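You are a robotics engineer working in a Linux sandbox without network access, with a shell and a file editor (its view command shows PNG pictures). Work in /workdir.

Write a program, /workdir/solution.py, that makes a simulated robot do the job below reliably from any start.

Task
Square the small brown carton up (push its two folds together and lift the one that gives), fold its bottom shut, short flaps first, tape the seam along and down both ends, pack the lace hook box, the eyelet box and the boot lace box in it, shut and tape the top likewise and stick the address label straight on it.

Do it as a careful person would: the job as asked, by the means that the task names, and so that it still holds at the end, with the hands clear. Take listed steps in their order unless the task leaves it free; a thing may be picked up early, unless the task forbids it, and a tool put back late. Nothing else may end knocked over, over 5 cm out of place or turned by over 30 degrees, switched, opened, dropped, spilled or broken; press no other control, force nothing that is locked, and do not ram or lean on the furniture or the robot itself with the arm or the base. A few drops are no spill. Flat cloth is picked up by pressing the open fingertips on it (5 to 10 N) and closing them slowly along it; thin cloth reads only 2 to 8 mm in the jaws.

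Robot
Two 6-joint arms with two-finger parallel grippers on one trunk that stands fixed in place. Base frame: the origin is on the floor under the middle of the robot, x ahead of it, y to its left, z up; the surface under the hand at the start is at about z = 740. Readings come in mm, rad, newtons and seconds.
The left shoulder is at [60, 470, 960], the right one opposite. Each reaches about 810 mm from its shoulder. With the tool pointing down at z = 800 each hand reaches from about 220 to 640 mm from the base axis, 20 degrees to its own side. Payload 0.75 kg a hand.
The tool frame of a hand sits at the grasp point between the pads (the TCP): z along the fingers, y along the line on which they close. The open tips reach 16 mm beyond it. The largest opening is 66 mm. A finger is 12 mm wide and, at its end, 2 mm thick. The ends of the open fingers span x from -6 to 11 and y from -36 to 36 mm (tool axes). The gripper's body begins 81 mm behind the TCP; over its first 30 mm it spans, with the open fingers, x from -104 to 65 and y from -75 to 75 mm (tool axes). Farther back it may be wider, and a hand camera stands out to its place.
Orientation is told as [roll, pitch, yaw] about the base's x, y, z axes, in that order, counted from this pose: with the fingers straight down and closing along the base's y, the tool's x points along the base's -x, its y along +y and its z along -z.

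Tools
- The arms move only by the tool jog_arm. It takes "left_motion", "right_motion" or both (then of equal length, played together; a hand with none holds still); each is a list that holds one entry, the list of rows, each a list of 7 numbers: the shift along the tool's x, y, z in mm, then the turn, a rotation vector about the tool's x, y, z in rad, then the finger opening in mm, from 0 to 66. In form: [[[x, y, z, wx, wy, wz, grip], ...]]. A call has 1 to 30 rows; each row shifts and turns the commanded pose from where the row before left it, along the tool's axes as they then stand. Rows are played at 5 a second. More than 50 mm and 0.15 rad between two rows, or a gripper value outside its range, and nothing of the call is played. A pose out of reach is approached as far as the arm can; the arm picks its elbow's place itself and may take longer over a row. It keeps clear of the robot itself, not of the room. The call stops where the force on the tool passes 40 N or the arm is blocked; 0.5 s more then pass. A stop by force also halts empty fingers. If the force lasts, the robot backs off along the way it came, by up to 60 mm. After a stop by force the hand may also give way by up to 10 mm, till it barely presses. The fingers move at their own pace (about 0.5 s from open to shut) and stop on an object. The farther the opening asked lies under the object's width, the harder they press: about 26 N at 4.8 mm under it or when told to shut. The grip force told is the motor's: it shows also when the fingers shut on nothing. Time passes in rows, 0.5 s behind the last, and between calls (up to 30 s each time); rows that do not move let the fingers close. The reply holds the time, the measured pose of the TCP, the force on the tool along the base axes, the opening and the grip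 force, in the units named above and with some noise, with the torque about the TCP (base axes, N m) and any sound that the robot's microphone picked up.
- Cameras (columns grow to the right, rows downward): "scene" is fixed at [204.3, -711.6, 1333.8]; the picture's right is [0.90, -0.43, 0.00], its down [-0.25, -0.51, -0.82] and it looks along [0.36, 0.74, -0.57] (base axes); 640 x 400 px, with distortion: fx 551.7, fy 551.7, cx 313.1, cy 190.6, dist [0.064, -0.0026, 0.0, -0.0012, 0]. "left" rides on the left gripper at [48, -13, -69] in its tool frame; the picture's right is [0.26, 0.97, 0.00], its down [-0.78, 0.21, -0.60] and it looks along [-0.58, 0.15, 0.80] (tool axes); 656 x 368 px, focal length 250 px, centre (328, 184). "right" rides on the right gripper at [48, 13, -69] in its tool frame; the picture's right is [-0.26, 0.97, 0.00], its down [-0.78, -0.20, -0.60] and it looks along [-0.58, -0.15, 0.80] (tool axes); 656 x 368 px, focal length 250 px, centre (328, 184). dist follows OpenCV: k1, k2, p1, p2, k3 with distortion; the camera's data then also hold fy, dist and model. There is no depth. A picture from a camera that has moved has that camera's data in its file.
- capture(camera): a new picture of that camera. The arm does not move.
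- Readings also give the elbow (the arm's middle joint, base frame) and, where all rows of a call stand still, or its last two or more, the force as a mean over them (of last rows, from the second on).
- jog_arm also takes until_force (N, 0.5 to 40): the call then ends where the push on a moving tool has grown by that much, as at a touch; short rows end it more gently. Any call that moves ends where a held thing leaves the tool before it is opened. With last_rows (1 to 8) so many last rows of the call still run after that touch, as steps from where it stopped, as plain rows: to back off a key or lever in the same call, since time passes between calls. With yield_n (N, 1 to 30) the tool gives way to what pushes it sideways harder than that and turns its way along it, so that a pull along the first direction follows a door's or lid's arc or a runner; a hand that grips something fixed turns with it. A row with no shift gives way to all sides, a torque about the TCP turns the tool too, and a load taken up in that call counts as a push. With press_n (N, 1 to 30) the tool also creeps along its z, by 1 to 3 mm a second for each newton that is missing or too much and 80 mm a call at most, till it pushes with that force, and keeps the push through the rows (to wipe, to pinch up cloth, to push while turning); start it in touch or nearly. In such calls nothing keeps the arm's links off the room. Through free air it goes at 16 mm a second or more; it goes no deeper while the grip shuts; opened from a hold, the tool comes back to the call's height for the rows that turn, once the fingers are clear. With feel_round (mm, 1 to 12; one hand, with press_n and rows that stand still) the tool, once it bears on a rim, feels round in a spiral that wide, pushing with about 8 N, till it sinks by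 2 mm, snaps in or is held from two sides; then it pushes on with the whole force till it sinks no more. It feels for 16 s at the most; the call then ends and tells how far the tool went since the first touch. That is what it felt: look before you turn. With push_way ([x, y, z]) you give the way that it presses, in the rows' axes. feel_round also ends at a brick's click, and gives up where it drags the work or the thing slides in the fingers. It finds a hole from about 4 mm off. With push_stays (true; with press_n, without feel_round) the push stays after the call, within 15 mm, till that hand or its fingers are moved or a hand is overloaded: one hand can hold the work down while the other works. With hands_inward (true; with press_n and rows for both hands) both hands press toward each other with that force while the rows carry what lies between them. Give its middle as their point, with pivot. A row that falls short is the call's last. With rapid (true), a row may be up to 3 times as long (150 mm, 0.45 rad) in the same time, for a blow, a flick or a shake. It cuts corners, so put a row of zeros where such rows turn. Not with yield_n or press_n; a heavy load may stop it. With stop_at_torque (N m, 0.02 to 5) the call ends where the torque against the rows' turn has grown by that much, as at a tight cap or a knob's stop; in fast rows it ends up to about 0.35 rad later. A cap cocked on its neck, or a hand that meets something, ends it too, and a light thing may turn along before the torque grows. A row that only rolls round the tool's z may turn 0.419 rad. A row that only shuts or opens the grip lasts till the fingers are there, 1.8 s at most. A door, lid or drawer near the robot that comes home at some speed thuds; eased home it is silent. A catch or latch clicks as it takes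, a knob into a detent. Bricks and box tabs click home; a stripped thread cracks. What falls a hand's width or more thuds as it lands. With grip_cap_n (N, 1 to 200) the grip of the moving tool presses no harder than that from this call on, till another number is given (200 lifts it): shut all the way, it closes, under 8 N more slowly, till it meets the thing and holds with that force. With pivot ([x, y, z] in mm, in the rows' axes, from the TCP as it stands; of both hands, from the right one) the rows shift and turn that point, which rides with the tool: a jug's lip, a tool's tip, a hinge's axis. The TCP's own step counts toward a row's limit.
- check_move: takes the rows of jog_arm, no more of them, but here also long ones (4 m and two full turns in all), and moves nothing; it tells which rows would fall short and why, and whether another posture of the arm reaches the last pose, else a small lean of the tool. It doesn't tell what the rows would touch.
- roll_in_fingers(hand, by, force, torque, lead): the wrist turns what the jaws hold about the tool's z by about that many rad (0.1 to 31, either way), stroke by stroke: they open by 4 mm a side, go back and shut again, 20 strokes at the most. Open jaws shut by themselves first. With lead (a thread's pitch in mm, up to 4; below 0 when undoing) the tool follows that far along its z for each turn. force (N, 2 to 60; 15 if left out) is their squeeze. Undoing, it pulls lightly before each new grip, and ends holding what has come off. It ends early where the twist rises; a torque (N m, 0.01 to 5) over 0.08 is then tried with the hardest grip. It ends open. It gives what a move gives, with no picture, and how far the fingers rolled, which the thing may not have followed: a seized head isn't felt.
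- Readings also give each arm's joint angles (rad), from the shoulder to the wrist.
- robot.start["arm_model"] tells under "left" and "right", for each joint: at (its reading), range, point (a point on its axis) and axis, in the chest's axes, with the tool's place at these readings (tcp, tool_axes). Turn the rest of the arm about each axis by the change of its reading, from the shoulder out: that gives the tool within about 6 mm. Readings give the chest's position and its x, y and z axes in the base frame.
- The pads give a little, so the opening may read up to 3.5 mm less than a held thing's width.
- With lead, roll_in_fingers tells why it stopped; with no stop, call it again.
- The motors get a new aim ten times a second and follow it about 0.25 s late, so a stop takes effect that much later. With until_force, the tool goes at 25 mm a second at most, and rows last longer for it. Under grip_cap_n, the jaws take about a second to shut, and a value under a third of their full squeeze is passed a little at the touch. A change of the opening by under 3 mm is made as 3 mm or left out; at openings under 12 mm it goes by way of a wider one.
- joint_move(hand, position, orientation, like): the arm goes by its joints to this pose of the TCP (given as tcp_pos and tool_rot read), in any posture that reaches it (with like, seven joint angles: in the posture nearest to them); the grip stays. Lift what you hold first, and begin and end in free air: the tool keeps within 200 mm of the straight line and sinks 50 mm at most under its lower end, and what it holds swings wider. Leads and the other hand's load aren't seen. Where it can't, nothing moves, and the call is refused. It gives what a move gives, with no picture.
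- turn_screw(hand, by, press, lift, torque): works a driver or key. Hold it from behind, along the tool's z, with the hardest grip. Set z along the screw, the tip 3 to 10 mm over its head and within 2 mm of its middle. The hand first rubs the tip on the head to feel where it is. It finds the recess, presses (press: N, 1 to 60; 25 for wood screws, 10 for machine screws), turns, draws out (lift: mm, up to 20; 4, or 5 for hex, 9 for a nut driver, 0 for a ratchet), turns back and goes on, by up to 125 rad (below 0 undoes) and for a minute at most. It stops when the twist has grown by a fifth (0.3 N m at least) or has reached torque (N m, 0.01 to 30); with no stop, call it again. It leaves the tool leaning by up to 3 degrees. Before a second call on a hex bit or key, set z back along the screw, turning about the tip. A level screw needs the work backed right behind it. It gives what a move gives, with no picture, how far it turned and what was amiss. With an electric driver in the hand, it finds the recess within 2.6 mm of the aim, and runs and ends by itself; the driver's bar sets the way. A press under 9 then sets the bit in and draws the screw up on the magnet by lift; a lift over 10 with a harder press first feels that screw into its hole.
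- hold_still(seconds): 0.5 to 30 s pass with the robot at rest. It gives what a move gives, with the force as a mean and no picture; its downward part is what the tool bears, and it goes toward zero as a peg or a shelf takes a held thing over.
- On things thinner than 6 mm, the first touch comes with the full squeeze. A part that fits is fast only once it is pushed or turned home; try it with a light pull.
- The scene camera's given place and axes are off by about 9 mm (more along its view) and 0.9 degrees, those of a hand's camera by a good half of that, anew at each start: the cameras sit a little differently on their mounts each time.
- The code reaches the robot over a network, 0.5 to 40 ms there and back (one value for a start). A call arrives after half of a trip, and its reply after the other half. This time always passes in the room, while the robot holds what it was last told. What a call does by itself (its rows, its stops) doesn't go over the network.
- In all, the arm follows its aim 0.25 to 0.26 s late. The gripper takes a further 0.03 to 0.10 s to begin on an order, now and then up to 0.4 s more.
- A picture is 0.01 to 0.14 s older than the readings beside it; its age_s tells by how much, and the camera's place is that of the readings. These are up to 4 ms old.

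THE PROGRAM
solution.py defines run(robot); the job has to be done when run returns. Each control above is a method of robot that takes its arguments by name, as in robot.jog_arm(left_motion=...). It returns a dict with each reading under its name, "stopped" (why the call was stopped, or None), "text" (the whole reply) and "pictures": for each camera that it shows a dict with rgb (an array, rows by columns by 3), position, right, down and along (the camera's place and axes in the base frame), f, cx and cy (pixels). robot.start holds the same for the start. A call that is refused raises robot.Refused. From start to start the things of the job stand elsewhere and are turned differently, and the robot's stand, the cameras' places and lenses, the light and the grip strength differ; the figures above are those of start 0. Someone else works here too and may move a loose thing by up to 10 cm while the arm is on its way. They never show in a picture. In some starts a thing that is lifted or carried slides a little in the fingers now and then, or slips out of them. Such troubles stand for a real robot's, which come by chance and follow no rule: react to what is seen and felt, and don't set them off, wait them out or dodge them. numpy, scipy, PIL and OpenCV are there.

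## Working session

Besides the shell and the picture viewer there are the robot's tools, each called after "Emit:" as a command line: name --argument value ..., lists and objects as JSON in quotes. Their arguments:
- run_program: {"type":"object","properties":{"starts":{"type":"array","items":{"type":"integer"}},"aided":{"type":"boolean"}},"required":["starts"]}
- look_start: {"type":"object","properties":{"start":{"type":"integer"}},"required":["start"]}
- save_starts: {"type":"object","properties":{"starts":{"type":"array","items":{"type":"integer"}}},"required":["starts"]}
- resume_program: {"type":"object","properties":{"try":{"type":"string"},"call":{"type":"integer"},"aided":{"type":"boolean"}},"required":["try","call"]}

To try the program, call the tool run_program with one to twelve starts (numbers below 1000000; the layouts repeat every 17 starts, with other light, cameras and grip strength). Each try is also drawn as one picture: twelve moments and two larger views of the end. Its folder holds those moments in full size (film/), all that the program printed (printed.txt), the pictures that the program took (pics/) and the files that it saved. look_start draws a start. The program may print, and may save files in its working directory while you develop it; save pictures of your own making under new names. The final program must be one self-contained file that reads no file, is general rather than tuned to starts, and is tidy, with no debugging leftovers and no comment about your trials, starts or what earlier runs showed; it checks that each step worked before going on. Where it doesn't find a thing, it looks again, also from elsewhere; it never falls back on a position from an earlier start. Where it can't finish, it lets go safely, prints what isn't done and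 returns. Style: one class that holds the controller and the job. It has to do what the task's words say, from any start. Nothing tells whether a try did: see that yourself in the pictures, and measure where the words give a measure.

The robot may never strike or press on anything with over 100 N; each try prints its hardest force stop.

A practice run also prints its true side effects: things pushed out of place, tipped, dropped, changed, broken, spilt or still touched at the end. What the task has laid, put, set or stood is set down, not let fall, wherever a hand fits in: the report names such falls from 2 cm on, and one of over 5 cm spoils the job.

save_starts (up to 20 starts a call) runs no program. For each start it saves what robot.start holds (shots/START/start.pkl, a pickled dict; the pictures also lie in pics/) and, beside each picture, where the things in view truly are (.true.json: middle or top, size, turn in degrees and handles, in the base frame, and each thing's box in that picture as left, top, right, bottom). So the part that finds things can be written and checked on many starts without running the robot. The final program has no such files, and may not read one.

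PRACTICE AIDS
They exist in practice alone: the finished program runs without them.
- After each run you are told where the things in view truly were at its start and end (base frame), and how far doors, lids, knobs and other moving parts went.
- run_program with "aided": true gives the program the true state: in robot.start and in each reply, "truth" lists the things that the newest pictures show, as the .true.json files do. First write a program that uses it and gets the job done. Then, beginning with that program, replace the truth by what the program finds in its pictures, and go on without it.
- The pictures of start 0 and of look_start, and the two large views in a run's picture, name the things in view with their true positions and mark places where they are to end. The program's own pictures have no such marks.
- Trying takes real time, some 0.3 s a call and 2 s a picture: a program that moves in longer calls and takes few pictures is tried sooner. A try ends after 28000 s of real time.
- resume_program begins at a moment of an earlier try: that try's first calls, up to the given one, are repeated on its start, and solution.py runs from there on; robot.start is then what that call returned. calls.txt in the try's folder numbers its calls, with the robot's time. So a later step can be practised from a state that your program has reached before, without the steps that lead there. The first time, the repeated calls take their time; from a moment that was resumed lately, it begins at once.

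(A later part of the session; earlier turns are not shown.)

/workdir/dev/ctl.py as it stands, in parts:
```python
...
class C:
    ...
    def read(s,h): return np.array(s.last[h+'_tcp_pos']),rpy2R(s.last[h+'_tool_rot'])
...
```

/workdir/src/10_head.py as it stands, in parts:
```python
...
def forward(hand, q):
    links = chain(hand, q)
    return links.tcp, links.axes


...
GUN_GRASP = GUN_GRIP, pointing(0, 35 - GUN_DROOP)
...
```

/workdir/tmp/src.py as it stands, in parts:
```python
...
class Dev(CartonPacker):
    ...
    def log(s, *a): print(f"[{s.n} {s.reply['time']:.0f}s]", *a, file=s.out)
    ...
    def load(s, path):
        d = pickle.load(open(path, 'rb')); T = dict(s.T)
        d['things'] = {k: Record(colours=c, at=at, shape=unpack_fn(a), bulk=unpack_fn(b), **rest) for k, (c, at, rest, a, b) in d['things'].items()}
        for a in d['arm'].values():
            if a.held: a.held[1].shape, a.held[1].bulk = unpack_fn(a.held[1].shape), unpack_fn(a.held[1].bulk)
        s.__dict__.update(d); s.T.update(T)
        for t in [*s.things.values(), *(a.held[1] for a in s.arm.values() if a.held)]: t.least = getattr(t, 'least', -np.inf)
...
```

```bash
cd /workdir && grep -n "left the tool" runs/0{88,89,90,91,92,93}_start*/log.txt | cut -c1-220; ls runs | tail -50 | tr '\n' ' '; cat dev/harness.py
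```

```text
runs/088_start11/log.txt:101:[223 487s]   !! jog_arm ['stopped in row 2 (right hand): the held thing left the tool; the commanded pose is now the measured one'] [ 2.4 -0.7  1.3] [-3.8 -5.3 -1.5]
runs/088_start11/log.txt:117:[244 543s]   !! jog_arm ['stopped in row 3 (right hand): the held thing left the tool; the commanded pose is now the measured one'] [ 0.4 -0.3  0.3] [-4.6 -3.2 -1.6]
runs/088_start12/log.txt:93:[207 456s]   !! jog_arm ['stopped in row 4 (right hand): the held thing left the tool; the commanded pose is now the measured one'] [-0.9  0.9 -2. ] [-5.6 -6.2 -1.7]
runs/088_start27/log.txt:87:[203 420s]   !! jog_arm ['stopped in row 2 (right hand): the held thing left the tool; the commanded pose is now the measured one'] [-0.8 -0.2 -2. ] [-4.3 -5.9 -2.6]
runs/088_start27/log.txt:103:[224 474s]   !! jog_arm ['stopped in row 2 (right hand): the held thing left the tool; the commanded pose is now the measured one'] [ 0.1  0.1 -0.8] [-1.2 -1.2  1.5]
runs/088_start34/log.txt:109:[237 494s]   !! jog_arm ['stopped in row 2 (right hand): the held thing left the tool; the commanded pose is now the measured one'] [ 1.3 -1.4  2.2] [3.2 2.  1.5]
runs/088_start34/log.txt:496:[734 1348s]   !! jog_arm ['stopped in row 3 (right hand): the held thing left the tool; the commanded pose is now the measured one'] [ 0.1  0.4 -0.1] [3.9 2.2 0.9]
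runs/088_start34/log.txt:534:[788 1476s]   !! jog_arm ['stopped in row 3 (right hand): the held thing left the tool; the commanded pose is now the measured one'] [ 1.1 -0.2  1.7] [2.7 3.4 2.7]
runs/089_start11/log.txt:92:[209 436s]   !! jog_arm ['stopped in row 8 (right hand): the held thing left the tool; the commanded pose is now the measured one'] [ 1.5 -1.3  2.4] [ 0.8 -2.1  4.3]
runs/089_start11/log.txt:94:[209 436s] TROUBLE exp the move was stopped (stopped in row 8 (right hand): the held thing left the tool; the commanded pose is now the measured one) @<lambda>>exp>move
runs/089_start26/log.txt:122:[254 475s]   !! jog_arm ['stopped in row 7 (right hand): the held thing left the tool; the commanded pose is now the measured one'] [2.9 0.6 3. ] [-0.4 -0.1  1.1]
runs/089_start26/log.txt:124:[254 475s] TROUBLE exp the move was stopped (stopped in row 7 (right hand): the held thing left the tool; the commanded pose is now the measured one) @<lambda>>exp>move
runs/090_start101/log.txt:422:[634 1224s]   !! jog_arm ['stopped in row 2 (right hand): the held thing left the tool; the commanded pose is now the measured one'] [2.8 0.  4.3] [4.9 3.1 2.4]
runs/090_start102/log.txt:326:[529 1068s]   !! jog_arm ['heard: thud', 'stopped in row 12 (right hand): the held thing left the tool; the commanded pose is now the measured one'] [-3.  10.6 -2.8] [ 2.2 -1.4  1.7]
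runs/090_start102/log.txt:327:[529 1068s] TROUBLE tape1 the move was stopped (stopped in row 12 (right hand): the held thing left the tool; the commanded pose is now the measured one) @shut_and_tape>return_gun>travel>swe
runs/090_start103/log.txt:166:[308 660s]   !! jog_arm ['stopped in row 8 (right hand): the held thing left the tool; the commanded pose is now the measured one'] [-1.9  2.4  2.6] [ 2.5 -1.9 -1.5]
runs/090_start103/log.txt:168:[308 660s] TROUBLE tape1 the move was stopped (stopped in row 8 (right hand): the held thing left the tool; the commanded pose is now the measured one) @shut_and_tape>fetch_gun>move
runs/090_start104/log.txt:92:[205 455s]   !! jog_arm ['stopped in row 3 (right hand): the held thing left the tool; the commanded pose is now the measured one'] [-0.5  1.3 -2.5] [2.8 4.6 2.1]
runs/090_start104/log.txt:106:[224 510s]   !! jog_arm ['stopped in row 3 (right hand): the held thing left the tool; the commanded pose is now the measured one'] [0.1 0.1 0. ] [-0.5 -0.1  2. ]
runs/090_start104/log.txt:416:[598 1172s]   !! jog_arm ['stopped in row 2 (right hand): the held thing left the tool; the commanded pose is now the measured one'] [1.8 0.7 0. ] [1.3 1.1 1.8]
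runs/090_start105/log.txt:115:[229 521s]   !! jog_arm ['stopped in row 1 (right hand): the held thing left the tool; the commanded pose is now the measured one'] [2.8 0.2 1.7] [2.5 2.  2.2]
runs/090_start107/log.txt:92:[194 404s]   !! jog_arm ['stopped in row 1 (right hand): the held thing left the tool; the commanded pose is now the measured one'] [-1.2  0.9 -2.7] [3.  4.3 2.9]
runs/090_start109/log.txt:108:[219 475s]   !! jog_arm ['stopped in row 6 (right hand): the held thing left the tool; the commanded pose is now the measured one'] [ 0.1 -0.2  1.1] [3.6 2.3 2.2]
runs/090_start111/log.txt:429:[605 1186s]   !! jog_arm ['stopped in row 2 (right hand): the held thing left the tool; the commanded pose is now the measured one'] [-0.2 -0.2  0.2] [2.9 1.5 1.5]
runs/090_start113/log.txt:110:[233 521s]   !! jog_arm ['stopped in row 2 (right hand): the held thing left the tool; the commanded pose is now the measured one'] [3.4 1.  3.5] [-4.2 -6.9 -2.6]
runs/090_start115/log.txt:128:[271 546s]   !! jog_arm ['stopped in row 3 (right hand): the held thing left the tool; the commanded pose is now the measured one'] [-1.3  0.5 -1.9] [2.  3.3 2.4]
runs/090_start115/log.txt:142:[290 599s]   !! jog_arm ['stopped in row 1 (right hand): the held thing left the tool; the commanded pose is now the measured one'] [ 0.2 -0.5  0.3] [2.1 2.5 1.4]
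runs/090_start115/log.txt:434:[649 1199s]   !! jog_arm ['stopped in row 4 (right hand): the held thing left the tool; the commanded pose is now the measured one'] [ 3.6 -1.3  3.7] [4.9 4.1 2.3]
runs/090_start115/log.txt:448:[666 1245s]   !! jog_arm ['stopped in row 2 (right hand): the held thing left the tool; the commanded pose is now the measured one'] [ 0.1 -0.2  0.1] [0.  0.9 0.8]
runs/090_start116/log.txt:84:[197 417s]   !! jog_arm ['stopped in row 3 (right hand): the held thing left the tool; the commanded pose is now the measured one'] [-1.3  1.3 -2.3] [4.1 3.1 3.1]
runs/090_start116/log.txt:98:[216 473s]   !! jog_arm ['stopped in row 2 (right hand): the held thing left the tool; the commanded pose is now the measured one'] [ 0.2 -0.6 -0.5] [3.4 1.1 3.3]
runs/090_start116/log.txt:386:[561 1104s]   !! jog_arm ['stopped in row 2 (right hand): the held thing left the tool; the commanded pose is now the measured one'] [ 0.8 -0.9  0. ] [-0.2  0.3 -0.3]
runs/090_start117/log.txt:116:[235 499s]   !! jog_arm ['stopped in row 1 (right hand): the held thing left the tool; the commanded pose is now the measured one'] [-1.7  0.8 -2.6] [-4.3 -4.9 -2.6]
runs/090_start117/log.txt:133:[257 555s]   !! jog_arm ['stopped in row 2 (right hand): the held thing left the tool; the commanded pose is now the measured one'] [ 0.2 -0.3  0.2] [3.7 2.7 1.1]
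runs/090_start117/log.txt:438:[633 1177s]   !! jog_arm ['stopped in row 2 (right hand): the held thing left the tool; the commanded pose is now the measured one'] [ 4.7 -0.6  6.4] [5.4 5.1 2.8]
runs/090_start117/log.txt:455:[653 1225s]   !! jog_arm ['stopped in row 2 (right hand): the held thing left the tool; the commanded pose is now the measured one'] [0.8 0.2 0. ] [4.1 0.9 3.1]
runs/091_start119/log.txt:461:[654 1261s]   !! jog_arm ['stopped in row 5 (right hand): the held thing left the tool; the commanded pose is now the measured one'] [-1.4  1.  -3.3] [3.1 6.6 1.5]
runs/091_start119/log.txt:463:[654 1261s] TROUBLE pack2 the move was stopped (stopped in row 5 (right hand): the held thing left the tool; the commanded pose is now the measured one) @pack>pick>nudge>move
runs/091_start123/log.txt:91:[199 422s]   !! jog_arm ['stopped in row 7 (right hand): the held thing left the tool; the commanded pose is now the measured one'] [0.8 0.5 1.2] [3.6 3.9 3.2]
runs/091_start123/log.txt:210:[345 700s]   !! jog_arm ['stopped in row 9 (right hand): the held thing left the tool; the commanded pose is now the measured one'] [-2.1  7.8 -3.3] [ 1.4 -1.  -0.3]
runs/091_start123/log.txt:211:[345 700s] TROUBLE tape1 the move was stopped (stopped in row 9 (right hand): the held thing left the tool; the commanded pose is now the measured one) @shut_and_tape>return_gun>travel>sweep
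runs/091_start124/log.txt:100:[207 454s]   !! jog_arm ['stopped in row 3 (right hand): the held thing left the tool; the commanded pose is now the measured one'] [1.4 0.  2.1] [-4.4 -3.1 -1.7]
runs/091_start125/log.txt:102:[211 457s]   !! jog_arm ['stopped in row 2 (right hand): the held thing left the tool; the commanded pose is now the measured one'] [2.4 0.2 1.3] [-1.9 -0.1  2. ]
runs/091_start126/log.txt:95:[208 441s]   !! jog_arm ['stopped in row 2 (right hand): the held thing left the tool; the commanded pose is now the measured one'] [ 1.4 -0.1  2.8] [-1.   0.3  0.1]
runs/091_start126/log.txt:339:[535 1068s]   !! jog_arm ['stopped in row 5 (left hand): the held thing left the tool; the commanded pose is now the measured one'] [-1.7  0.3 -1.9] [1.5 1.4 1.5]
runs/091_start126/log.txt:341:[535 1068s] TROUBLE pack0 the move was stopped (stopped in row 5 (left hand): the held thing left the tool; the commanded pose is now the measured one) @pack>pass_on>pick>nudge>move
runs/091_start126/log.txt:419:[637 1243s]   !! jog_arm ['heard: thud', 'stopped in row 18 (right hand): the held thing left the tool; the commanded pose is now the measured one'] [ 2.  -1.   3.1] [-2.  -3.  -1.4]
runs/091_start126/log.txt:420:[637 1243s] TROUBLE pack1 the move was stopped (stopped in row 18 (right hand): the held thing left the tool; the commanded pose is now the measured one) @pack>prepare>travel>sweep
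runs/091_start127/log.txt:87:[194 443s]   !! jog_arm ['stopped in row 2 (right hand): the held thing left the tool; the commanded pose is now the measured one'] [ 3.9 -0.2  4.4] [2.2 3.7 1.6]
runs/091_start127/log.txt:152:[283 639s]   !! jog_arm ['stopped in row 8 (right hand): the held thing left the tool; the commanded pose is now the measured one'] [ 3.2 -6.   2.1] [ 1.8 -1.7  0.4]
runs/091_start127/log.txt:154:[283 639s] TROUBLE tape1 the move was stopped (stopped in row 8 (right hand): the held thing left the tool; the commanded pose is now the measured one) @shut_and_tape>fetch_gun>move
runs/091_start128/log.txt:116:[225 476s]   !! jog_arm ['stopped in row 3 (right hand): the held thing left the tool; the commanded pose is now the measured one'] [ 1.1 -1.6  1.4] [-3.7 -4.9 -2.6]
runs/091_start128/log.txt:446:[617 1160s]   !! jog_arm ['stopped in row 2 (right hand): the held thing left the tool; the commanded pose is now the measured one'] [0.4 0.1 0.5] [1.  1.6 2.2]
runs/091_start129/log.txt:106:[213 432s]   !! jog_arm ['stopped in row 2 (right hand): the held thing left the tool; the commanded pose is now the measured one'] [-2.   1.2 -2.9] [3.5 4.5 2.3]
runs/091_start129/log.txt:122:[234 487s]   !! jog_arm ['stopped in row 2 (right hand): the held thing left the tool; the commanded pose is now the measured one'] [ 0.6 -1.3 -0.3] [3.1 1.5 2.6]
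runs/091_start129/log.txt:417:[588 1103s]   !! jog_arm ['stopped in row 2 (right hand): the held thing left the tool; the commanded pose is now the measured one'] [0.  0.2 1.2] [-0.1  0.3 -0.6]
runs/091_start130/log.txt:617:[842 1608s]   !! jog_arm ['stopped in row 5 (right hand): the held thing left the tool; the commanded pose is now the measured one'] [ 3.4 -0.8  3.2] [-3.4 -1.8  0.3]
runs/091_start131/log.txt:106:[217 503s]   !! jog_arm ['stopped in row 2 (right hand): the held thing left the tool; the commanded pose is now the measured one'] [ 1.5 -0.2  1.2] [-3.7 -1.8 -1.8]
runs/093_start136/log.txt:117:[219 523s]   !! jog_arm ['stopped in row 3 (right hand): the held thing left the tool; the commanded pose is now the measured one'] [1.1 0.1 1.4] [0.5 0.3 1.3]
runs/093_start137/log.txt:110:[203 509s]   !! jog_arm ['stopped in row 1 (right hand): the held thing left the tool; the commanded pose is now the measured one'] [ 2.  -0.4  2.2] [4.4 2.2 2. ]
runs/093_start139/log.txt:103:[193 437s]   !! jog_arm ['stopped in row 2 (right hand): the held thing left the tool; the commanded pose is now the measured one'] [-1.1  1.5 -4. ] [1.8 2.8 2.3]
runs/093_start139/log.txt:120:[215 492s]   !! jog_arm ['stopped in row 7 (right hand): the held thing left the tool; the commanded pose is now the measured one'] [-0.8  0.5 -0.3] [2.5 1.8 1.4]
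runs/093_start139/log.txt:451:[592 1128s]   !! jog_arm ['stopped in row 3 (right hand): the held thing left the tool; the commanded pose is now the measured one'] [ 1.  -0.2  0.2] [3.5 1.5 2.5]
runs/093_start141/log.txt:396:[529 1044s]   !! jog_arm ['stopped in row 3 (right hand): the held thing left the tool; the commanded pose is now the measured one'] [ 1.4 -0.2 -0.4] [2.7 2.4 0.4]
runs/093_start142/log.txt:94:[181 429s]   !! jog_arm ['stopped in row 2 (right hand): the held thing left the tool; the commanded pose is now the measured one'] [ 1.9 -1.8  2.1] [3.4 5.  2.7]
runs/093_start142/log.txt:109:[201 482s]   !! jog_arm ['stopped in row 2 (right hand): the held thing left the tool; the commanded pose is now the measured one'] [ 0.4 -0.8  0.2] [0.4 0.9 1.1]
runs/093_start142/log.txt:217:[317 698s]   !! jog_arm ['stopped in row 17 (right hand): the held thing left the tool; the commanded pose is now the measured one'] [ 0.2 -3.1  1.1] [ 0.1 -0.1  2.5]
runs/093_start142/log.txt:218:[317 698s] TROUBLE tape1 the move was stopped (stopped in row 17 (right hand): the held thing left the tool; the commanded pose is now the measured one) @shut_and_tape>return_gun>travel
runs/093_start146/log.txt:123:[226 536s]   !! jog_arm ['stopped in row 2 (right hand): the held thing left the tool; the commanded pose is now the measured one'] [ 1.8 -0.5  2.5] [2.2 3.3 1.4]
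runs/093_start146/log.txt:413:[562 1138s]   !! jog_arm ['stopped in row 7 (right hand): the held thing left the tool; the commanded pose is now the measured one'] [ 0.7  0.7 -0.2] [2.  1.5 2.9]
runs/093_start147/log.txt:115:[213 544s]   !! jog_arm ['stopped in row 2 (right hand): the held thing left the tool; the commanded pose is now the measured one'] [ 3.  -0.7  2.8] [2.2 2.3 2.7]
runs/093_start147/log.txt:498:[702 1584s]   !! jog_arm ['stopped in row 7 (right hand): the held thing left the tool; the commanded pose is now the measured one'] [0.2 1.4 0.7] [3.7 1.9 2.1]
runs/093_start149/log.txt:103:[195 456s]   !! jog_arm ['stopped in row 2 (right hand): the held thing left the tool; the commanded pose is now the measured one'] [ 1.6 -0.5 -1.7] [-1.7 -4.4  0.2]
runs/093_start149/log.txt:118:[215 509s]   !! jog_arm ['stopped in row 3 (right hand): the held thing left the tool; the commanded pose is now the measured one'] [ 0.  -0.3  0.2] [2.3 1.6 1.4]
runs/093_start149/log.txt:432:[578 1164s]   !! jog_arm ['stopped in row 2 (right hand): the held thing left the tool; the commanded pose is now the measured one'] [0.2 0.1 0. ] [3.5 2.2 1. ]
runs/093_start150/log.txt:98:[180 413s]   !! jog_arm ['stopped in row 2 (right hand): the held thing left the tool; the commanded pose is now the measured one'] [ 3.3 -0.2  3.8] [0. 1. 1.]
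runs/093_start150/log.txt:112:[199 465s]   !! jog_arm ['stopped in row 3 (right hand): the held thing left the tool; the commanded pose is now the measured one'] [1.3 0.1 0. ] [-0.8 -1.5  0.1]
runs/093_start152/log.txt:98:[188 452s]   !! jog_arm ['stopped in row 5 (right hand): the held thing left the tool; the commanded pose is now the measured one'] [ 1.4 -1.6 -0.5] [1.9 3.  2.7]
088_start8 089_start11 089_start12 089_start16 089_start19 089_start20 089_start23 089_start26 089_start27 089_start32 089_start4 089_start7 089_start8 090_start101 090_start102 090_start103 090_start104 090_start105 090_start107 090_start109 090_start111 090_start113 090_start115 090_start116 090_start117 091_start119 091_start123 091_start124 091_start125 091_start126 091_start127 091_start128 091_start129 091_start130 091_start131 091_start132 091_start134 092_start124 093_start136 093_start137 093_start139 093_start141 093_start142 093_start143 093_start146 093_start147 093_start149 093_start150 093_start151 093_start152 

# ======================================================================== dev harness
import sys, pickle, time, traceback, marshal, types, glob, os, json
np.set_printoptions(precision=1, suppress=True, linewidth=220)
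class Spy:
    def __init__(y, robot, s): y.r = robot; y.s = s
    def __getattr__(y, k): return getattr(y.r, k)
    def capture(y, camera):
        y.got = r = y.r.capture(camera=camera); y.s.n += 1; y.s.take(r); return r
class Dev(CartonPacker):
    def __init__(s, robot):
        s.n = 0; s.T = {}; s.shots = []; s.trace = []; s.out = open('log.txt', 'w', buffering=1); s.t0 = time.time()
        super().__init__(Spy(robot, s)); s.take(robot.start)
    def log(s, *a): print(f"[{s.n} {s.reply['time']:.0f}s]", *a, file=s.out)
    def take(s, r):
        s.fresh = {t['name'].replace('small brown carton ', ''): t for t in r.get('truth', [])}; s.T.update(s.fresh)
    def call(s, control, **k):
        s.n += 1
        try: r = super().call(control, **k)
        except s.robot.Refused as e: s.n -= 1; s.log('  REFUSED', control, str(e)[:200]); raise
        s.take(r)
        ex = [x for x in r['text'].split('\n') if not x.startswith(('left_', 'right_', 'chest', 'time', 'right joints', 'left joints', 'stops so far', 'Stops so far'))]
        if ex and control != 'capture': s.log('  !!', control, [x[:200] for x in ex], np.array(r['left_force']), np.array(r['right_force']))
        return r
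    def snap(s, camera):
        v = super().snap(camera); r = s.reply; v.index = len(s.shots)
        s.shots.append(dict(n=s.n, cam=camera, reply={k: x for k, x in r.items() if k not in ('pictures', 'truth')}, T=dict(s.T), fresh=list(s.fresh),
            nominal=s.nominal, pic={k: x for k, x in s.robot.got['pictures'][camera].items() if k != 'rgb'}, mount=dict(s.mount), off={h: s.arm[h].offset for h in SIDE},
            things={k: t.at.copy() for k, t in s.things.items()}, stage=getattr(s, 'stage', '')))
        return v
    def name_of(s, thing): return next((k for k, t in s.things.items() if t is thing), str(thing.colours))
    def measure(s, views, thing, guess):
        at, sup = super().measure(views, thing, guess)
        s.log('  measure', s.name_of(thing), [v.index for v in views], 'from', np.array(guess), 'to', at, f'sup {sup:.2f} sh {s.share(views, thing.colours, thing.shape(at)):.2f}', s.true_of(thing)); return at, sup
    def true_of(s, thing):
        k = {'card': 'small brown carton', 'blue': 'lace hook box', 'yellow': 'eyelet box', 'green': 'boot lace box', 'white': 'address label', 'red': 'red tape gun'}[thing.colours[0]]
        if s.name_of(thing) == 'board': k = 'goods board'
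        t = s.T.get(k)
        if not t: return ''
        if k == 'small brown carton' and 'left wall' in s.T:
            W = s.T['left wall']['now']; fl = {k.replace(' flap', '').replace(' bottom', 'B').replace(' top', 'T'): round(v['now']) for k, v in s.T.items() if 'flap' in k and abs(v['now']) > 2}
            c = np.array(t['centre'], float)
            if c[2] > 770:
                sg = 1 if c[2] > 830 else -1; u = level(t['yaw']); v = np.cross(Z, u) * sg; c = c + v * 1.75 + blend(u, v, W) * 70
            return f"TRUE {c} {t['yaw']} tilt {t['tilt']} W {W} {fl}"
        return f"TRUE {t['centre']} {t['yaw']} tilt {t['tilt']}"
    def align(s, views, colours, shape, guess, *a):
        at, sup = super().align(views, colours, shape, guess, *a)
        if len(guess) < 3: s.log('  align', [v.index for v in views], at, f'sup {sup:.2f}', s.T.get('red tape gun', {}).get('centre'))
        return at, sup
    def calibrate(s, views):
        sup = super().calibrate(views); s.log('calibrate', f'{sup:.2f}', s.things['carton'].at, s.true_of(s.things['carton']), {h: np.degrees(a.offset) for h, a in s.arm.items()}, s.mount); return sup
    def choose(s, hand, options, *a, **k):
        t = time.time(); seen = []; b = super().choose(hand, ((seen.append(o) or o) for o in options), *a, **k)
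        if sys._getframe(1).f_code.co_name == 'prepare' and b.room < 5: s.log('  WHY', [why(s, hand, p, *a[:2]) for c, p in seen[:8]])
        if sys._getframe(1).f_code.co_name == 'prepare' and (b.room < 5 or getattr(b, 'choice', 0) is not None): s.log('  choose', hand, getattr(b, 'choice', None), f'room {b.room:.0f}', np.degrees(getattr(b, 'start', 0)).round(), f'{time.time() - t:.1f}s')
        return b
    def follow(s, paths, pushes=None):
        try:
            super().follow(paths, pushes)
            if getattr(s, 'watch', 0) and s.arm['right'].held and s.arm['right'].push.any(): s.snap('scene')
        finally:
            for h in paths:
                a = s.arm[h]; s.trace.append(dict(h=h, n=s.n, who=sys._getframe(1).f_code.co_name, cmd=inverse(h, [a.command], np.sign(a.goal[4]))[0], q=s.read_joints(h), sense=a.sense, push=a.push, held=bool(a.loads), F=s.reply[h + '_force'], adrift=a.adrift, rows=len(paths[h]), last=np.diff(np.array(paths[h])[-3:], axis=0)))
            f = sys._getframe(1)
            while f.f_code.co_name in ('play', 'move', 'nudge', 'follow', 'roll', 'press_on', 'fold_both', 'dab'): f = f.f_back
            if f.f_code.co_name not in ('travel', 'withdraw'):
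                out = ''
                for h in SIDE:
                    a = s.arm[h]
                    if h in paths or a.push.any():
                        p, R = s.pose(h); out += f" {h[0].upper()} tip{(p + R @ a.tip).round(1)} m{s.miss(h)} F{np.array(s.reply[h + '_force']).round()}" + (f" w{s.width(h)} g{s.reply[h + '_grasp_force']}" if abs(s.width(h) - a.grip) > 0.5 else '')
                if s.arm['right'].held and s.arm['right'].held[0] == 'tape gun' and 'red tape gun' in s.fresh and type(s) is Dev and 'carton' in s.things: out += s.roller()
                c = s.things.get('carton'); tr = s.true_of(c) if c else ''
                s.log(f'   .{f.f_code.co_name}:{f.f_lineno}', out.replace('[ ', '[').replace('  ', ' ').replace('. ', ' ').replace('.]', ']'), tr if tr != getattr(s, 'tr', '') else ''); s.tr = tr
    def wait(s, seconds):
        r = super().wait(seconds)
        if seconds > 1: s.log('   .wait', r['left_width'], r['right_width'], r['right_grasp_force'], s.true_of(s.things['carton']))
        return r
    def roller(s):
        g = s.T['red tape gun']; c = np.array(g['centre'], float); d = np.array(g['handles'][0]) - c; G0 = s.pose('right')[1] @ s.arm['right'].grasp[1].T
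        def f(w):
            G = turn(w) @ G0; y = np.radians(g['yaw'])
            return np.r_[(G @ [-93.4, -17.5, 0] - d) / .5, (np.degrees(np.arccos(np.clip(G[2, 2], -1, 1))) - g['tilt']) / .3, (G[1, 0] * np.cos(y) - G[0, 0] * np.sin(y)) / (.005 * np.hypot(G[0, 0], G[1, 0]) + 1e-3)]
        w = least_squares(f, np.zeros(3)).x; G = turn(w) @ G0; t = s.T['small brown carton']; u = level(t['yaw']); v = np.cross(Z, u) * (1 if t['centre'][2] > 830 else -1)
        m = np.array(t['centre'], float) + v * 1.75 + blend(u, v, s.T['left wall']['now']) * 70 + Z * 53.5; far = u * np.sign(u @ level(s.things['carton'].at[2])); B = np.c_[far, np.cross(Z, far), Z]
        return f" ROLLER{(c + G @ GUN_ROLLER - m) @ B} turned{w @ G0} axle{np.degrees(G[:, 2] @ B)[[0, 2]]}"
    def err(s, h, tag=''):
        s.log('  ', tag, h, 'at', s.pose(h)[0], 'miss', s.miss(h), 'F', np.array(s.reply[h + '_force']), 'w', s.width(h))
    def save(s, name):
        import copy
        d = {k: v for k, v in s.__dict__.items() if k not in ('robot', 'reply', 'trace', 'shots', 'out', 't0', 'res')}
        d['things'] = {k: (t.colours, t.at, {a: b for a, b in vars(t).items() if a not in ('colours', 'at', 'shape', 'bulk')}, pack_fn(t.shape), pack_fn(t.bulk)) for k, t in s.things.items()}
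        d['arm'] = {h: Record(**{**vars(a), 'held': a.held and (a.held[0], Record(**{**vars(a.held[1]), 'shape': pack_fn(a.held[1].shape), 'bulk': pack_fn(a.held[1].bulk)}))}) for h, a in s.arm.items()}
        pickle.dump(d, open(name + '.pkl', 'wb')); s.log('SAVED', name, 'call', s.n)
    def load(s, path):
        d = pickle.load(open(path, 'rb')); T = dict(s.T)
        d['things'] = {k: Record(colours=c, at=at, shape=unpack_fn(a), bulk=unpack_fn(b), **rest) for k, (c, at, rest, a, b) in d['things'].items()}
        for a in d['arm'].values():
            if a.held: a.held[1].shape, a.held[1].bulk = unpack_fn(a.held[1].shape), unpack_fn(a.held[1].bulk)
        s.__dict__.update(d); s.T.update(T)
        for t in [*s.things.values(), *(a.held[1] for a in s.arm.values() if a.held)]: t.least = getattr(t, 'least', -np.inf)
    def dump(s): pickle.dump(s.shots, open('shots.pkl', 'wb')); pickle.dump(s.trace, open('trace.pkl', 'wb'))
def pack_fn(f):
    if f is None: return None
    return f.__closure__[0].cell_contents if f.__closure__ else f.__name__
def unpack_fn(x): return None if x is None else globals()[x] if isinstance(x, str) else resting(x)
def run(robot):
    s = Dev(robot)
    try: job(s)
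    except Exception: s.log('EXC', traceback.format_exc()[-1500:]); print('EXC', traceback.format_exc()[-120:])
    finally: s.log('END real', round(time.time() - s.t0)); s.dump()
def why(s,hand,poses,ignore=(),opening=None):
    way=poses[:1]+[p for a,b in zip(poses,poses[1:]) for p in between(a,b)]; ob=s.obstacles(ignore); out=[]
    names=['table','base','mast','leaflet','wall']['table' in ignore:]+[n for n,t in s.things.items() if n not in ignore for _ in (t.bulk or t.shape)(t.at)]
    for bend in (1,-1):
        q=inverse(hand,way,bend)
        if not np.isfinite(q).all(): return 'far@%d/%d'%(np.isnan(q).any(1).argmax(),len(q))
        P,r=s.spheres(hand,q,s.arm[hand].grip if opening is None else opening); T={}
        for k,n in enumerate(names):
            g=gaps(P[:,2:],[b[k:k+1] for b in ob.boxes])-r[2:]; T[f'{n}#{k}/s{g.min(0).argmin()+2}']=g.min(1)
        for h,(p,pr) in ob.arms.items():
            if h!=hand: T['arm']=(np.linalg.norm(P[:,:,None]-p[:,None],axis=3)-r[:,None]-pr).min((1,2))
        d=np.linalg.norm(P[:,10:,None]-P[:,None,:7],axis=3)-r[10:,None]-r[:7]; T[f'self/s{d.min((0,2)).argmin()+10}']=d.min((1,2))
        m=np.minimum(q-JOINT_LOW,JOINT_HIGH-q); T[f'joint{m.min(0).argmin()}']=300*m.min(1)-8; st=np.linalg.norm(P[:,9]-shoulder(hand),axis=1); T['near']=st-125; T['far']=2*(602-st); T['straight']=200*np.abs(q[:,4])-25
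        k=min(T,key=lambda k:T[k].min()); out.append((T[k].min(),f'{k}@{T[k].argmin()}/{len(q)}'))
    return max(out)[1]
```

```bash
cd /workdir && for r in 090_start102:529 091_start123:345 093_start142:317; do d=${r%:*}; c=${r#*:}; echo == $d; grep -n "^\[$((c-2)) \|^\[$((c-1)) \|^\[$c " runs/$d/log.txt | cut -c1-330; done; grep -n "TROUBLE" runs/091_start130/log.txt | cut -c1-250; cat dev/off.py | head -40; ls runs/093_start142
```

```text
== 090_start102
325:[527 1063s]    .finish_tape:1505  L tip[326.2 -117.5 925.4] m[3.5 -1.6 -1.7] F[0 -6 -5] ROLLER[-150.6  11.8  33.9] turned[2.2 1.7 -7.2] axle[-4.7 -2.9] 
326:[529 1068s]   !! jog_arm ['heard: thud', 'stopped in row 12 (right hand): the held thing left the tool; the commanded pose is now the measured one'] [-3.  10.6 -2.8] [ 2.2 -1.4  1.7]
327:[529 1068s] TROUBLE tape1 the move was stopped (stopped in row 12 (right hand): the held thing left the tool; the commanded pose is now the measured one) @shut_and_tape>return_gun>travel>sweep
== 091_start123
209:[343 695s]   !! jog_arm ["right hand out of reach, approached as far as the arm can: row 2 (row 2: the arm can't take that pose from this posture; short by 5.0 mm and 0.035 rad)"] [ 1.4 -4.4 -4.4] [ 0.2 -0.5  2.4]
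210:[345 700s]   !! jog_arm ['stopped in row 9 (right hand): the held thing left the tool; the commanded pose is now the measured one'] [-2.1  7.8 -3.3] [ 1.4 -1.  -0.3]
211:[345 700s] TROUBLE tape1 the move was stopped (stopped in row 9 (right hand): the held thing left the tool; the commanded pose is now the measured one) @shut_and_tape>return_gun>travel>sweep
== 093_start142
216:[315 691s]    .finish_tape:1550  L tip[344.1 -141.4 929.1] m[-3.5 3.4 2 ] F[3 -5 -5] ROLLER[-165.9  16.1  33.6] turned[0.5 4.5 -6.6] axle[-4.2 -3.9] TRUE [ 384.8 -170.   861. ] -140.0 tilt 90 W 88.6 {'leftB': 95, 'frontB': 91, 'backB': 90, 'rightB': 94, 'backT': 4}
217:[317 698s]   !! jog_arm ['stopped in row 17 (right hand): the held thing left the tool; the commanded pose is now the measured one'] [ 0.2 -3.1  1.1] [ 0.1 -0.1  2.5]
218:[317 698s] TROUBLE tape1 the move was stopped (stopped in row 17 (right hand): the held thing left the tool; the commanded pose is now the measured one) @shut_and_tape>return_gun>travel
226:[357 774s] TROUBLE tape1 the move was stopped (out of reach) @shut_and_tape>return_gun>move
369:[547 1108s] TROUBLE pack2 the move was stopped (stopped in row 1 (left hand): the force on the tool passed its limit at 44 N (the readings are from after the stop); the commanded pose is now the measured one) @pack>pass_on>pick>settle
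610:[825 1584s] TROUBLE tape2 the tape did not stick @shut_and_tape>finish_tape>touch_wall>roll_on_wall
621:[856 1634s] TROUBLE tape2 KeyError('tape gun')e gun', 'right', dip=70, distance=330)
637:[905 1717s] TROUBLE tape2 the tape gun was not found @shut_and_tape>inspect>refresh>find
647:[954 1805s] TROUBLE tape2 the tape gun was not found @shut_and_tape>inspect>refresh>find
import pickle,glob,time,sys,numpy as np,cv2
np.set_printoptions(precision=1,suppress=True,linewidth=220)
src=''.join(open(f).read() for f in sorted(glob.glob('/workdir/src/[1-8]*.py')))
exec(compile(src,'SRC','exec'),globals())
class Replay:
    class Refused(Exception): pass
    def __init__(s,start): s.start=start
    def capture(s,camera): return s.next
def replay(s,reply):
    s.robot.next=reply; return s.snap(next(iter(reply['pictures'])))
def overlay(s,view,rgb,parts,colours=None,reach=3):
    im=rgb.copy(); o=s.outlines(view,s.lens(view),parts); m=s.silhouette(view,o)
    if colours: 
        e=s.evidence(view,colours); im=(im*0.7+np.stack([np.clip(e,0,1),0*e,np.clip(-e,0,1)],2)*60).astype(np.uint8)
    im[(m-cv2.erode(m,np.ones((3,3),np.uint8)))>0]=(255,255,0); return im
def sheet(ims,c=3,out='/workdir/tmp/v.png',k=1):
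    h=max(i.shape[0] for i in ims); w=max(i.shape[1] for i in ims); W=np.zeros((h*((len(ims)+c-1)//c),w*c,3),np.uint8)
    for j,i in enumerate(ims): W[j//c*h:j//c*h+i.shape[0],j%c*w:j%c*w+i.shape[1]]=i
    cv2.imwrite(out,cv2.resize(W[...,::-1],None,fx=k,fy=k,interpolation=cv2.INTER_AREA))
def load_run(d):
    """views of a dev run, with the calibration that held at its end"""
    S=pickle.load(open(d+'/shots.pkl','rb')); F=sorted(glob.glob(d+'/pics/*.png'),key=lambda f:int(f.split('/')[-1].split('_')[0]))[-len(S):]
    s=CartonPacker(Replay(S[0]['reply'])); s.nominal=S[-1]['nominal']; s.mount=S[-1]['mount']; V=[]
    for h in SIDE: s.arm[h].offset=S[-1]['off'][h]
    for x,f in zip(S,F):
        assert x['cam'] in f.split('/')[-1],(x['cam'],f)
        rgb=cv2.imread(f)[...,::-1].copy(); s.reply=x['reply']; v=replay(s,{'pictures':{x['cam']:{**x['pic'],'rgb':rgb}}}); v.rgb=rgb; v.T=x['T']; v.shot=x; V.append(v)
    return s,V
def classes(v):
    pal={'mat':(60,140,90),'card':(190,140,80),'white':(230,230,230),'red':(255,0,0),'amber':(255,150,0),'yellow':(255,255,0),'green':(0,255,0),'blue':(0,0,255),'cloth':(255,0,255)}
    k=np.argmin([np.min([np.linalg.norm(v.chroma-np.float32(c),axis=2) for c in cs],0) for cs in COLOURS.values()],0)
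    return (np.array([pal.get(n,(0,255,255)) for n in COLOURS])[k]*np.clip((v.bright-32)/22,0,1)[...,None]).astype(np.uint8)
calls.txt
film
film.png
log.txt
pics
printed.txt
shots.pkl
solution.py
trace.pkl
```

```bash
cd /workdir && cat > dev/t34.py <<'E'
exec(open('/workdir/dev/off.py').read())
import sys
for a in sys.argv[1:]:
    d,c=a.split(':'); c=int(c)
    T=pickle.load(open(f'runs/{d}/trace.pkl','rb')); S=pickle.load(open(f'runs/{d}/shots.pkl','rb')); off=S[-1]['off']['right']
    print(d)
    for t in T:
        if t['h']=='right' and c-5<=t['n']<=c+1:
            p,R=forward('right',t['q']+off); G=R@GUN_GRASP[1].T
            print(' ',t['n'],t['who'],t['rows'],'p',p.round(),'q',np.degrees(t['q']).round(),'up in gun',G[2].round(2)*10)
E
python3 dev/t34.py 090_start102:529 091_start123:345 093_start142:317; grep -n "left the tool\|thud\|!!" runs/091_start130/log.txt | cut -c1-200 | tail; sed -n 214,230p runs/093_start142/log.txt | cut -c1-260; sed -n 606,622p runs/093_start142/log.txt | cut -c1-260
```

```text
090_start102
  524 play 10 p [ 196. -316. 1052.] q [ -0. -48. 144.  51.  79.  25.] up in gun [-6.8  7.3  0.1]
  525 play 3 p [ 184. -329. 1056.] q [ -4. -49. 142.  48.  86.  29.] up in gun [-7.4  6.7 -0. ]
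  526 play 8 p [ 183. -330. 1144.] q [ -4. -48. 124.  48.  96.  40.] up in gun [-7.4  6.7 -0. ]
  529 sweep 11 p [ 411. -589. 1000.] q [-17. -18. 131.  -4.  24.  15.] up in gun [-3.6  1.1  9.3]
  530 play 6 p [ 411. -587. 1114.] q [-17. -23. 112.  -2.  46.  14.] up in gun [-3.5  1.2  9.3]
091_start123
  341 sweep 10 p [ 380. -642. 1007.] q [-25. -24. 139. -19.  17.  41.] up in gun [-2.2  2.   9.5]
  343 sweep 7 p [ 388. -650.  983.] q [-30. -19. 142.  28.   6. -21.] up in gun [-1.6  0.9  9.8]
  345 sweep 13 p [ 374. -638.  883.] q [-52.   8. 148. -73. -51.  19.] up in gun [-0.  -1.7  9.8]
  346 play 6 p [ 375. -639.  997.] q [-52. -15. 141. -98. -48.  56.] up in gun [-0.  -1.8  9.8]
093_start142
  312 play 7 p [ 212. -309. 1073.] q [ 10. -51. 139.  45.  71.  45.] up in gun [-7.3  6.9  0.2]
  313 play 4 p [ 174. -335. 1056.] q [ -7. -61. 145.  48.  86.  38.] up in gun [-7.4  6.7 -0. ]
  314 play 8 p [ 173. -336. 1147.] q [ -9. -57. 127.  48.  97.  48.] up in gun [-7.4  6.7 -0. ]
  317 travel 25 p [ 387. -523.  968.] q [ -8. -26. 152.  27.  -1. -14.] up in gun [-1.2  2.   9.7]
  318 travel 11 p [ 237. -472. 1052.] q [ -1. -58. 138.   0.  69.  -2.] up in gun [-5.1 -0.   8.6]
367:[547 1108s]   !! jog_arm ['stopped in row 1 (left hand): the force on the tool passed its limit at 44 N (the readings are from after the stop); the commanded pose is now the measured one'] [-2.3  
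490:[709 1428s]   !! jog_arm ['heard: rip'] [ 0.3 -0.2 23. ] [-14.   -4.3 -12.1]
493:[711 1431s]   !! jog_arm ['heard: rip'] [ 0.1  0.8 22.6] [23.6 21.   0.9]
517:[734 1462s]   !! jog_arm ['heard: snap'] [-0.6  1.1 17.9] [11.9  6.1  0.2]
611:[829 1592s]   !! jog_arm ['right hand out of reach, approached as far as the arm can: row 5 (row 5: joint 4 at its end (1 is at the shoulder); short by 6.0 mm and 0.035 rad)'] [-0.2 -0.2 24.9] [ 0
612:[831 1593s]   !! jog_arm ['right hand out of reach, approached as far as the arm can: row 1 (row 1: joint 4 at its end (1 is at the shoulder); short by 11.0 mm and 0.07 rad)'] [ 0.3  0.2 23.5] [-2
613:[833 1594s]   !! jog_arm ['right hand out of reach, approached as far as the arm can: row 1 (row 1: joint 4 at its end (1 is at the shoulder); short by 21.0 mm and 0.122 rad)'] [-0.4 -0.5 25. ] [ 
614:[835 1594s]   !! jog_arm ["right hand out of reach, approached as far as the arm can: row 1 (row 1: the arm can't take that pose from this posture; short by 9.0 mm and 0.052 rad)"] [ 0.6  0.4 24.5
616:[840 1604s]   !! jog_arm ["right hand out of reach, approached as far as the arm can: row 1 (row 1: the arm can't take that pose from this posture; short by 24.0 mm and 0.105 rad)"] [11.  -1.   4.
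617:[842 1608s]   !! jog_arm ['stopped in row 5 (right hand): the held thing left the tool; the commanded pose is now the measured one'] [ 3.4 -0.8  3.2] [-3.4 -1.8  0.3]
[313 688s]    .finish_tape:1549  L tip[344.3 -144.8 918 ] m[-3.3 -0  2.9] F[-1 1 23] R tip[276.9 -270.4 871.5] m[2.4 2.8 2 ] F[8 1 1] w23.4 g23.8 ROLLER[-166.5  11.2 -59.9] turned[0.9 4.3 -6.9] axle[-4.7 -4 ] 
[314 690s]    .finish_tape:1549  L tip[344.3 -144.8 918 ] m[-3.3 -0  2.9] F[-2 1 24] R tip[276.7 -271.1 963.4] m[2.1 2.1 3.9] F[-6  1 -13] w23.4 g23.8 ROLLER[-167.2  11.2  32.3] turned[0.5 4.5 -6.9] axle[-4.3 -3.9] 
[315 691s]    .finish_tape:1550  L tip[344.1 -141.4 929.1] m[-3.5 3.4 2 ] F[3 -5 -5] ROLLER[-165.9  16.1  33.6] turned[0.5 4.5 -6.6] axle[-4.2 -3.9] TRUE [ 384.8 -170.   861. ] -140.0 tilt 90 W 88.6 {'leftB': 95, 'frontB': 91, 'backB': 90, 'rightB': 94, 'backT
[317 698s]   !! jog_arm ['stopped in row 17 (right hand): the held thing left the tool; the commanded pose is now the measured one'] [ 0.2 -3.1  1.1] [ 0.1 -0.1  2.5]
[317 698s] TROUBLE tape1 the move was stopped (stopped in row 17 (right hand): the held thing left the tool; the commanded pose is now the measured one) @shut_and_tape>return_gun>travel
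[321 704s]    .fingers:498  L tip[345.6 -140.7 1043 ] m[0.7 0.3 1.2] F[2 -5 -3] TRUE [ 384.8 -170.   861. ] -140.0 tilt 90 W 88.6 {'leftB': 95, 'frontB': 91, 'backB': 90, 'rightB': 94}
[327 716s]    .fingers:498  L tip[378  471.4 1097.2] m[-3.2 1.4 -2.4] F[8 -0 3] 
[336 732s]   measure carton [61, 62, 63] from [ 373.5 -190.    32.9   87.1   90.    90.    90.    90. ] to [ 387.9 -170.9   40.5   89.8   56.7   90.    76.9   90. ] sup 0.83 sh 0.98 TRUE [ 384.8 -170.   861. ] -140.0 tilt 90 W 88.6 {'leftB': 95, 'frontB': 91, 
[336 732s] ===== tape1
[340 740s]   measure tape gun [64, 65] from [ 478.3 -526.6  -26.3  769. ] to [ 625.  -631.8  -43.7  769. ] sup 0.09 sh 0.28 TRUE [363.0, -511.0, 769.0] 6.0 tilt 0
[340 740s]   measure tape gun [64, 65] from [ 390. -530.   60.  769.] to [ 387.5 -529.6   54.2  769. ] sup 0.76 sh 0.96 TRUE [363.0, -511.0, 769.0] 6.0 tilt 0
[340 740s]   choose right ((45, 55), 180) room 14 [ 12.  34.  60.  40. 107.  66.] 0.0s
[341 745s]   choose left ((38, 36), 0) room 67 [ 74.  24.  80. -38.  33.  49.] 0.0s
[343 750s]    .face_flaps:1309  L tip[309.4 -119.9 962 ] m[0.1 1.6 -1 ] F[-4 15 1] R tip[453.9 -234.5 961.7] m[0.8 -2.3 -1.3] F[20 4 -1] 
[344 751s]    .settle:483  L tip[309.5 -121.3 961.8] m[0.2 0.1 -1.2] F[-6 16 -1] R tip[451.8 -231.5 961.3] m[-1.2 0.8 -1.7] F[11 2 -3] 
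[345 752s]    .settle:483  R tip[453.3 -231.6 965.1] m[0.3 0.7 2.1] F[-3 1 -7] 
[346 752s]    .settle:483  R tip[453.8 -233.2 962.2] m[0.7 -0.9 -0.8] F[19 4 -1] 
```

```bash
cd /workdir && cat > dev/t35.py <<'E'
import re,glob,sys
for f in sorted(sum([glob.glob(f'runs/{r}_start*/log.txt') for r in sys.argv[1:]],[])):
    L=open(f).read().split('\n'); last=None; first=None; w=None
    for i,l in enumerate(L):
        m=re.search(r'turned\[([^\]]*)\]',l)
        if '.fetch_gun' in l: first=None; fw=re.search(r'R tip.* w(\S+) g(\S+)',l); fw=fw and fw.groups()
        if m and first is None: first=m.group(1)
        if m and '.finish_tape' in l:
            last=m.group(1); x=re.search(r'R tip.* w(\S+) g(\S+)',l); w=x.groups() if x else w
        if last and ('.set_down' in l or 'TROUBLE' in l):
            x=re.search(r'R tip.* w(\S+) g(\S+)',l)
            print(f.split('/')[1],'first',first,fw,'last',last,w,'|', 'SLIP' if 'left the tool' in l else (m and m.group(1), x and x.groups()) if 'set_down' in l else 'trouble'); last=None
E
python3 dev/t35.py 090 091 093 | sed 's/  */ /g; s/[(),]//g' | tr -d "'"; head -c 600 runs/093_start142/calls.txt; sed -n 316,319p runs/093_start142/calls.txt | cut -c1-300
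```

```text
090_start101 first 0.7 -0.4 -0.8 21.6 32.2 last 0.9 -1 -0.2 21.6 33.0 | trouble
090_start101 first 1.1 -0.1 -0.7 21.6 32.9 last 2.4 -0.7 -6.7 23.2 33.2 | -0.7 -0.3 -5.9 22.7 33.1
090_start102 first -1.6 0 0.3 21.7 26.7 last -0 5.8 -0 21.7 27.3 | trouble
090_start102 first 1.1 2 0.7 21.7 26.7 last 2.2 1.7 -7.2 23.4 27.1 | SLIP
090_start103 first 1.1 0.2 0 21.6 26.1 last 2.7 -0.7 -7 23.5 25.9 | 0.9 0 -5.5 22.6 26.6
090_start103 first -2.1 -1 0.2 21.6 26.0 last 0.9 -0.8 -0.2 21.8 26.2 | trouble
090_start104 first 0.6 0.2 1 21.7 33.2 last 3.4 -1.1 -7.9 23.9 33.4 | 1.9 0.4 -4.1 22.6 32.7
090_start104 first 0.6 0.3 1.4 21.7 32.8 last 1.6 0.6 -7.4 23.2 32.7 | 0.6 0.8 -4.6 22.6 32.7
090_start105 first 0.8 -0.5 0.1 21.8 25.4 last 3.5 -1.5 -7.7 23.7 26.3 | 1.5 -0.5 -5.6 22.7 25.6
090_start109 first 0.5 -0.1 -0.7 21.7 31.2 last 4.1 -0.7 -7.5 23.6 30.9 | -1.2 0.3 -6.2 22.6 31.2
090_start111 first 0.1 0.9 0.2 21.7 33.1 last 0.1 -0 -6.5 23.2 32.9 | 0.7 0.4 -5.3 22.6 33.1
090_start111 first 0.3 0.9 0.2 21.7 32.8 last -0.2 4.3 -0.2 21.7 33.7 | trouble
090_start113 first -0.3 1 0.1 21.8 23.7 last 4.8 -1.3 -8 24.1 23.7 | 0.3 0.8 -5.2 22.8 24.2
090_start115 first -1.6 0.4 0.7 21.8 27.5 last 1.5 0 -6.9 23.5 28.0 | 1.8 1 -4.9 22.6 28.3
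090_start116 first -1.5 0.3 -1 21.7 28.0 last 3.3 -1.4 -7 23.5 28.1 | 0.9 0.3 -6.2 22.6 28.1
090_start116 first -1.7 0.9 -0.9 21.7 28.2 last 2.9 -1 -7.8 23.6 27.4 | 0.7 0.5 -6.2 22.6 28.3
090_start117 first -1.6 0.1 -0.3 21.9 22.1 last 5 -1.6 -7.6 24.0 22.2 | 0.8 0.4 -5.8 22.8 21.9
090_start117 first 1.5 0.7 -0.2 21.9 22.1 last 12 -5 -9.4 24.9 22.1 | -6.6 10.6 -2  22.8 22.3
091_start119 first 1.1 0.1 0.3 21.7 27.0 last -0.1 4.4 -0.6 21.7 27.2 | trouble
091_start119 first 1.2 2.2 0.8 21.7 27.0 last 1.7 1.4 -6.2 23.2 27.0 | 0.4 0.9 -4.5 22.6 27.5
091_start119 first -1.3 -1 1.1 21.7 27.1 last 1.8 -1.1 -7.1 23.2 27.3 | 1.7 -0.4 -4.2 22.6 27.2
091_start123 first -1.5 -0.9 0.6 21.8 31.5 last 1.8 -1 -6.9 23.4 32.1 | SLIP
091_start124 first 1 -1.7 0.2 21.7 31.1 last 3.1 -2.3 -7 23.2 31.0 | -2 -1.8 -5.2 22.5 31.4
091_start125 first -1.1 -0.4 -0.4 21.6 33.0 last -0.8 6.3 -5.9 22.7 32.2 | -3.4 8.4 -0.4 21.8 32.7
091_start125 first -1.1 -0.9 -0.3 21.6 33.2 last 2 -1.7 -7.2 23.0 32.5 | 1.7 -0.5 -5.8 22.4 33.0
091_start126 first 1.8 0.8 -0.7 21.8 32.4 last -0.8 -0.5 -6.3 22.4 32.4 | trouble
091_start126 first -1.1 1.2 -1.1 21.8 33.3 last 1.8 0.3 -7.1 23.1 32.6 | 0.1 0.6 -1.9 21.4 33.0
091_start127 first -0 0.9 -0.8 21.8 21.3 last -0.2 2.3 3.4 22.4 20.6 | trouble
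091_start128 first -1.5 2 -0.3 21.7 28.3 last 2 1.2 -6.7 23.2 28.1 | -1.1 2.2 -5.7 22.5 28.4
091_start128 first 0.4 3.4 -0.6 21.7 27.9 last 3.6 1.1 -7.6 23.2 28.5 | -0.8 2.4 -1.2 21.7 28.3
091_start129 first -1.6 -0.2 -0.5 21.8 25.9 last 4.3 -2 -7.7 23.8 25.8 | 0.6 -0.1 -6.5 22.8 25.9
091_start129 first -2.5 2 -0.6 21.8 26.1 last 2.8 0.4 -7.1 23.4 26.0 | 0.5 2.2 -6.2 22.4 26.2
091_start130 first 0.9 -0.4 0.1 21.6 24.8 last 9 -4.8 -8.2 23.9 25.4 | 0.5 -2.9 -3.6 22.4 24.9
091_start130 first -1.2 0.4 0.4 21.6 24.8 last -0.3 -31.8 -1.4 21.6 24.9 | trouble
091_start131 first 0 1.3 -0.8 21.6 33.3 last -0.9 -24.5 0.7 21.6 32.9 | trouble
091_start131 first 0.3 -0.6 -0.6 21.6 33.4 last 1.7 -1.4 -6 23.2 32.8 | 1.8 -0.1 -5.7 22.4 32.9
093_start137 first 2 -0.6 -0.2 21.7 33.0 last 1.2 -0.2 0.3 21.7 33.1 | trouble
093_start137 first 1.3 -1.3 -0.1 21.7 32.8 last 6.1 -4.9 -6.2 22.9 33.1 | 0.3 -2.9 -4  22.0 33.4
093_start137 first -1.7 -1.5 -0.1 21.7 33.1 last 0.9 -0.9 -7 22.9 32.8 | 1 -0 -5.8 22.6 33.1
093_start139 first 1.8 1 -0.2 21.7 32.7 last 3.3 0.1 -7.2 23.2 32.9 | 0.4 0.8 -5.5 22.6 32.7
093_start139 first -1.4 1.9 -0.2 21.7 33.8 last 1.1 1.2 -6.2 23.2 32.7 | 0.2 2.1 -5.4 22.3 33.4
093_start141 first 0.8 -0.1 0 21.8 32.0 last 1.8 -1.3 -7.4 23.5 31.9 | -0.6 -0.6 -5.7 22.5 32.0
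093_start141 first -1.4 0.1 -0.2 21.8 32.2 last 0.7 1.7 -6.3 23.0 32.2 | -0.2 2.4 -5.7 22.5 31.9
093_start142 first 0.6 2.9 0.3 21.8 24.1 last 0.5 4.5 -6.6 23.4 23.8 | SLIP
093_start146 first 0.5 -0 -0.7 21.8 32.4 last 2 -1.8 -7.2 23.6 31.9 | 0.7 -0.1 -6  22.7 31.7
093_start146 first -1.2 -0.6 -0.9 21.8 31.7 last 2.4 -2.1 -7 23.2 31.7 | 1.4 -0.8 -6.2 22.7 31.7
093_start147 first 2 1 0.6 21.8 33.2 last 2.5 0.3 -6.8 23.4 33.4 | 1.3 1.6 -4.9 22.4 33.4
093_start147 first 1.5 -1.2 0.3 21.8 32.8 last 1.7 -2.1 -7.2 23.4 33.3 | 1.5 -0.7 -4.7 22.4 33.2
093_start149 first -2.5 1.8 0.4 21.6 33.1 last -0 2.5 -5.5 22.7 33.2 | -0.3 2.3 -5.1 22.3 33.1
093_start149 first -1.8 2.2 0.2 21.6 32.7 last -0.8 1.9 -6.1 22.7 33.1 | -1 1.6 -3.8 22.3 33.6
093_start150 first -1.2 -0.3 -0.8 21.8 33.2 last 2.8 -2.1 -7.4 23.4 33.2 | 0.5 -0.3 -5.9 22.6 33.0
093_start150 first 1 0.3 -0.7 21.8 32.7 last 1.9 -1.2 -6.6 23.0 33.1 | 0.4 -0.3 -6.4 22.6 33.1
093_start151 first 0.6 0.8 -0.5 21.7 32.1 last 0 1.4 -0.3 21.7 32.1 | trouble
093_start151 first -1.8 2.4 -0.6 21.7 31.9 last 1.4 2.1 -5.9 22.9 32.3 | -0.3 2.5 -5.9 22.6 31.9
093_start151 first -1.5 1.5 -0.3 21.7 32.3 last -1.2 9.2 -6.2 22.6 31.8 | -3.3 5.9 -0.5 21.7 32.4
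093_start152 first 1.7 0.5 -0.8 21.8 22.2 last 11 -4.8 -8.4 24.9 21.8 | -0.9 8.2 -1.3 22.0 21.6
093_start152 first 0.1 3.2 -0.5 21.8 22.7 last -0.5 1.4 -6 22.9 21.9 | -0.6 2.4 -5.5 22.6 22.6
1 0.0 s capture
2 0.1 s capture
3 0.1 s capture
4 0.9 s joint_move
5 3.9 s jog_arm
6 4.7 s joint_move
7 8.4 s jog_arm
8 8.4 s capture
9 14.3 s jog_arm
10 14.3 s capture
11 17.9 s jog_arm
12 17.9 s capture
13 22.7 s jog_arm
14 22.7 s capture
15 29.3 s jog_arm
16 31.2 s jog_arm
17 31.2 s capture
18 35.8 s jog_arm
19 35.8 s capture
20 39.1 s jog_arm
21 39.1 s capture
22 43.4 s jog_arm
23 43.4 s capture
24 50.0 s jog_arm
25 52.3 s jog_arm
26 52.3 s capture
27 58.9 s jog_arm
28 62.2 s jog_arm
29 62.2 s capture
30 68.7 s jog_arm
31 70.6 s jog_arm
32 70.7 s capture
33 77.3 s jog_arm
34 80.0 s jog_arm316 693.0 s jog_arm
317 697.8 s jog_arm
318 700.5 s jog_arm
319 701.3 s joint_move
```

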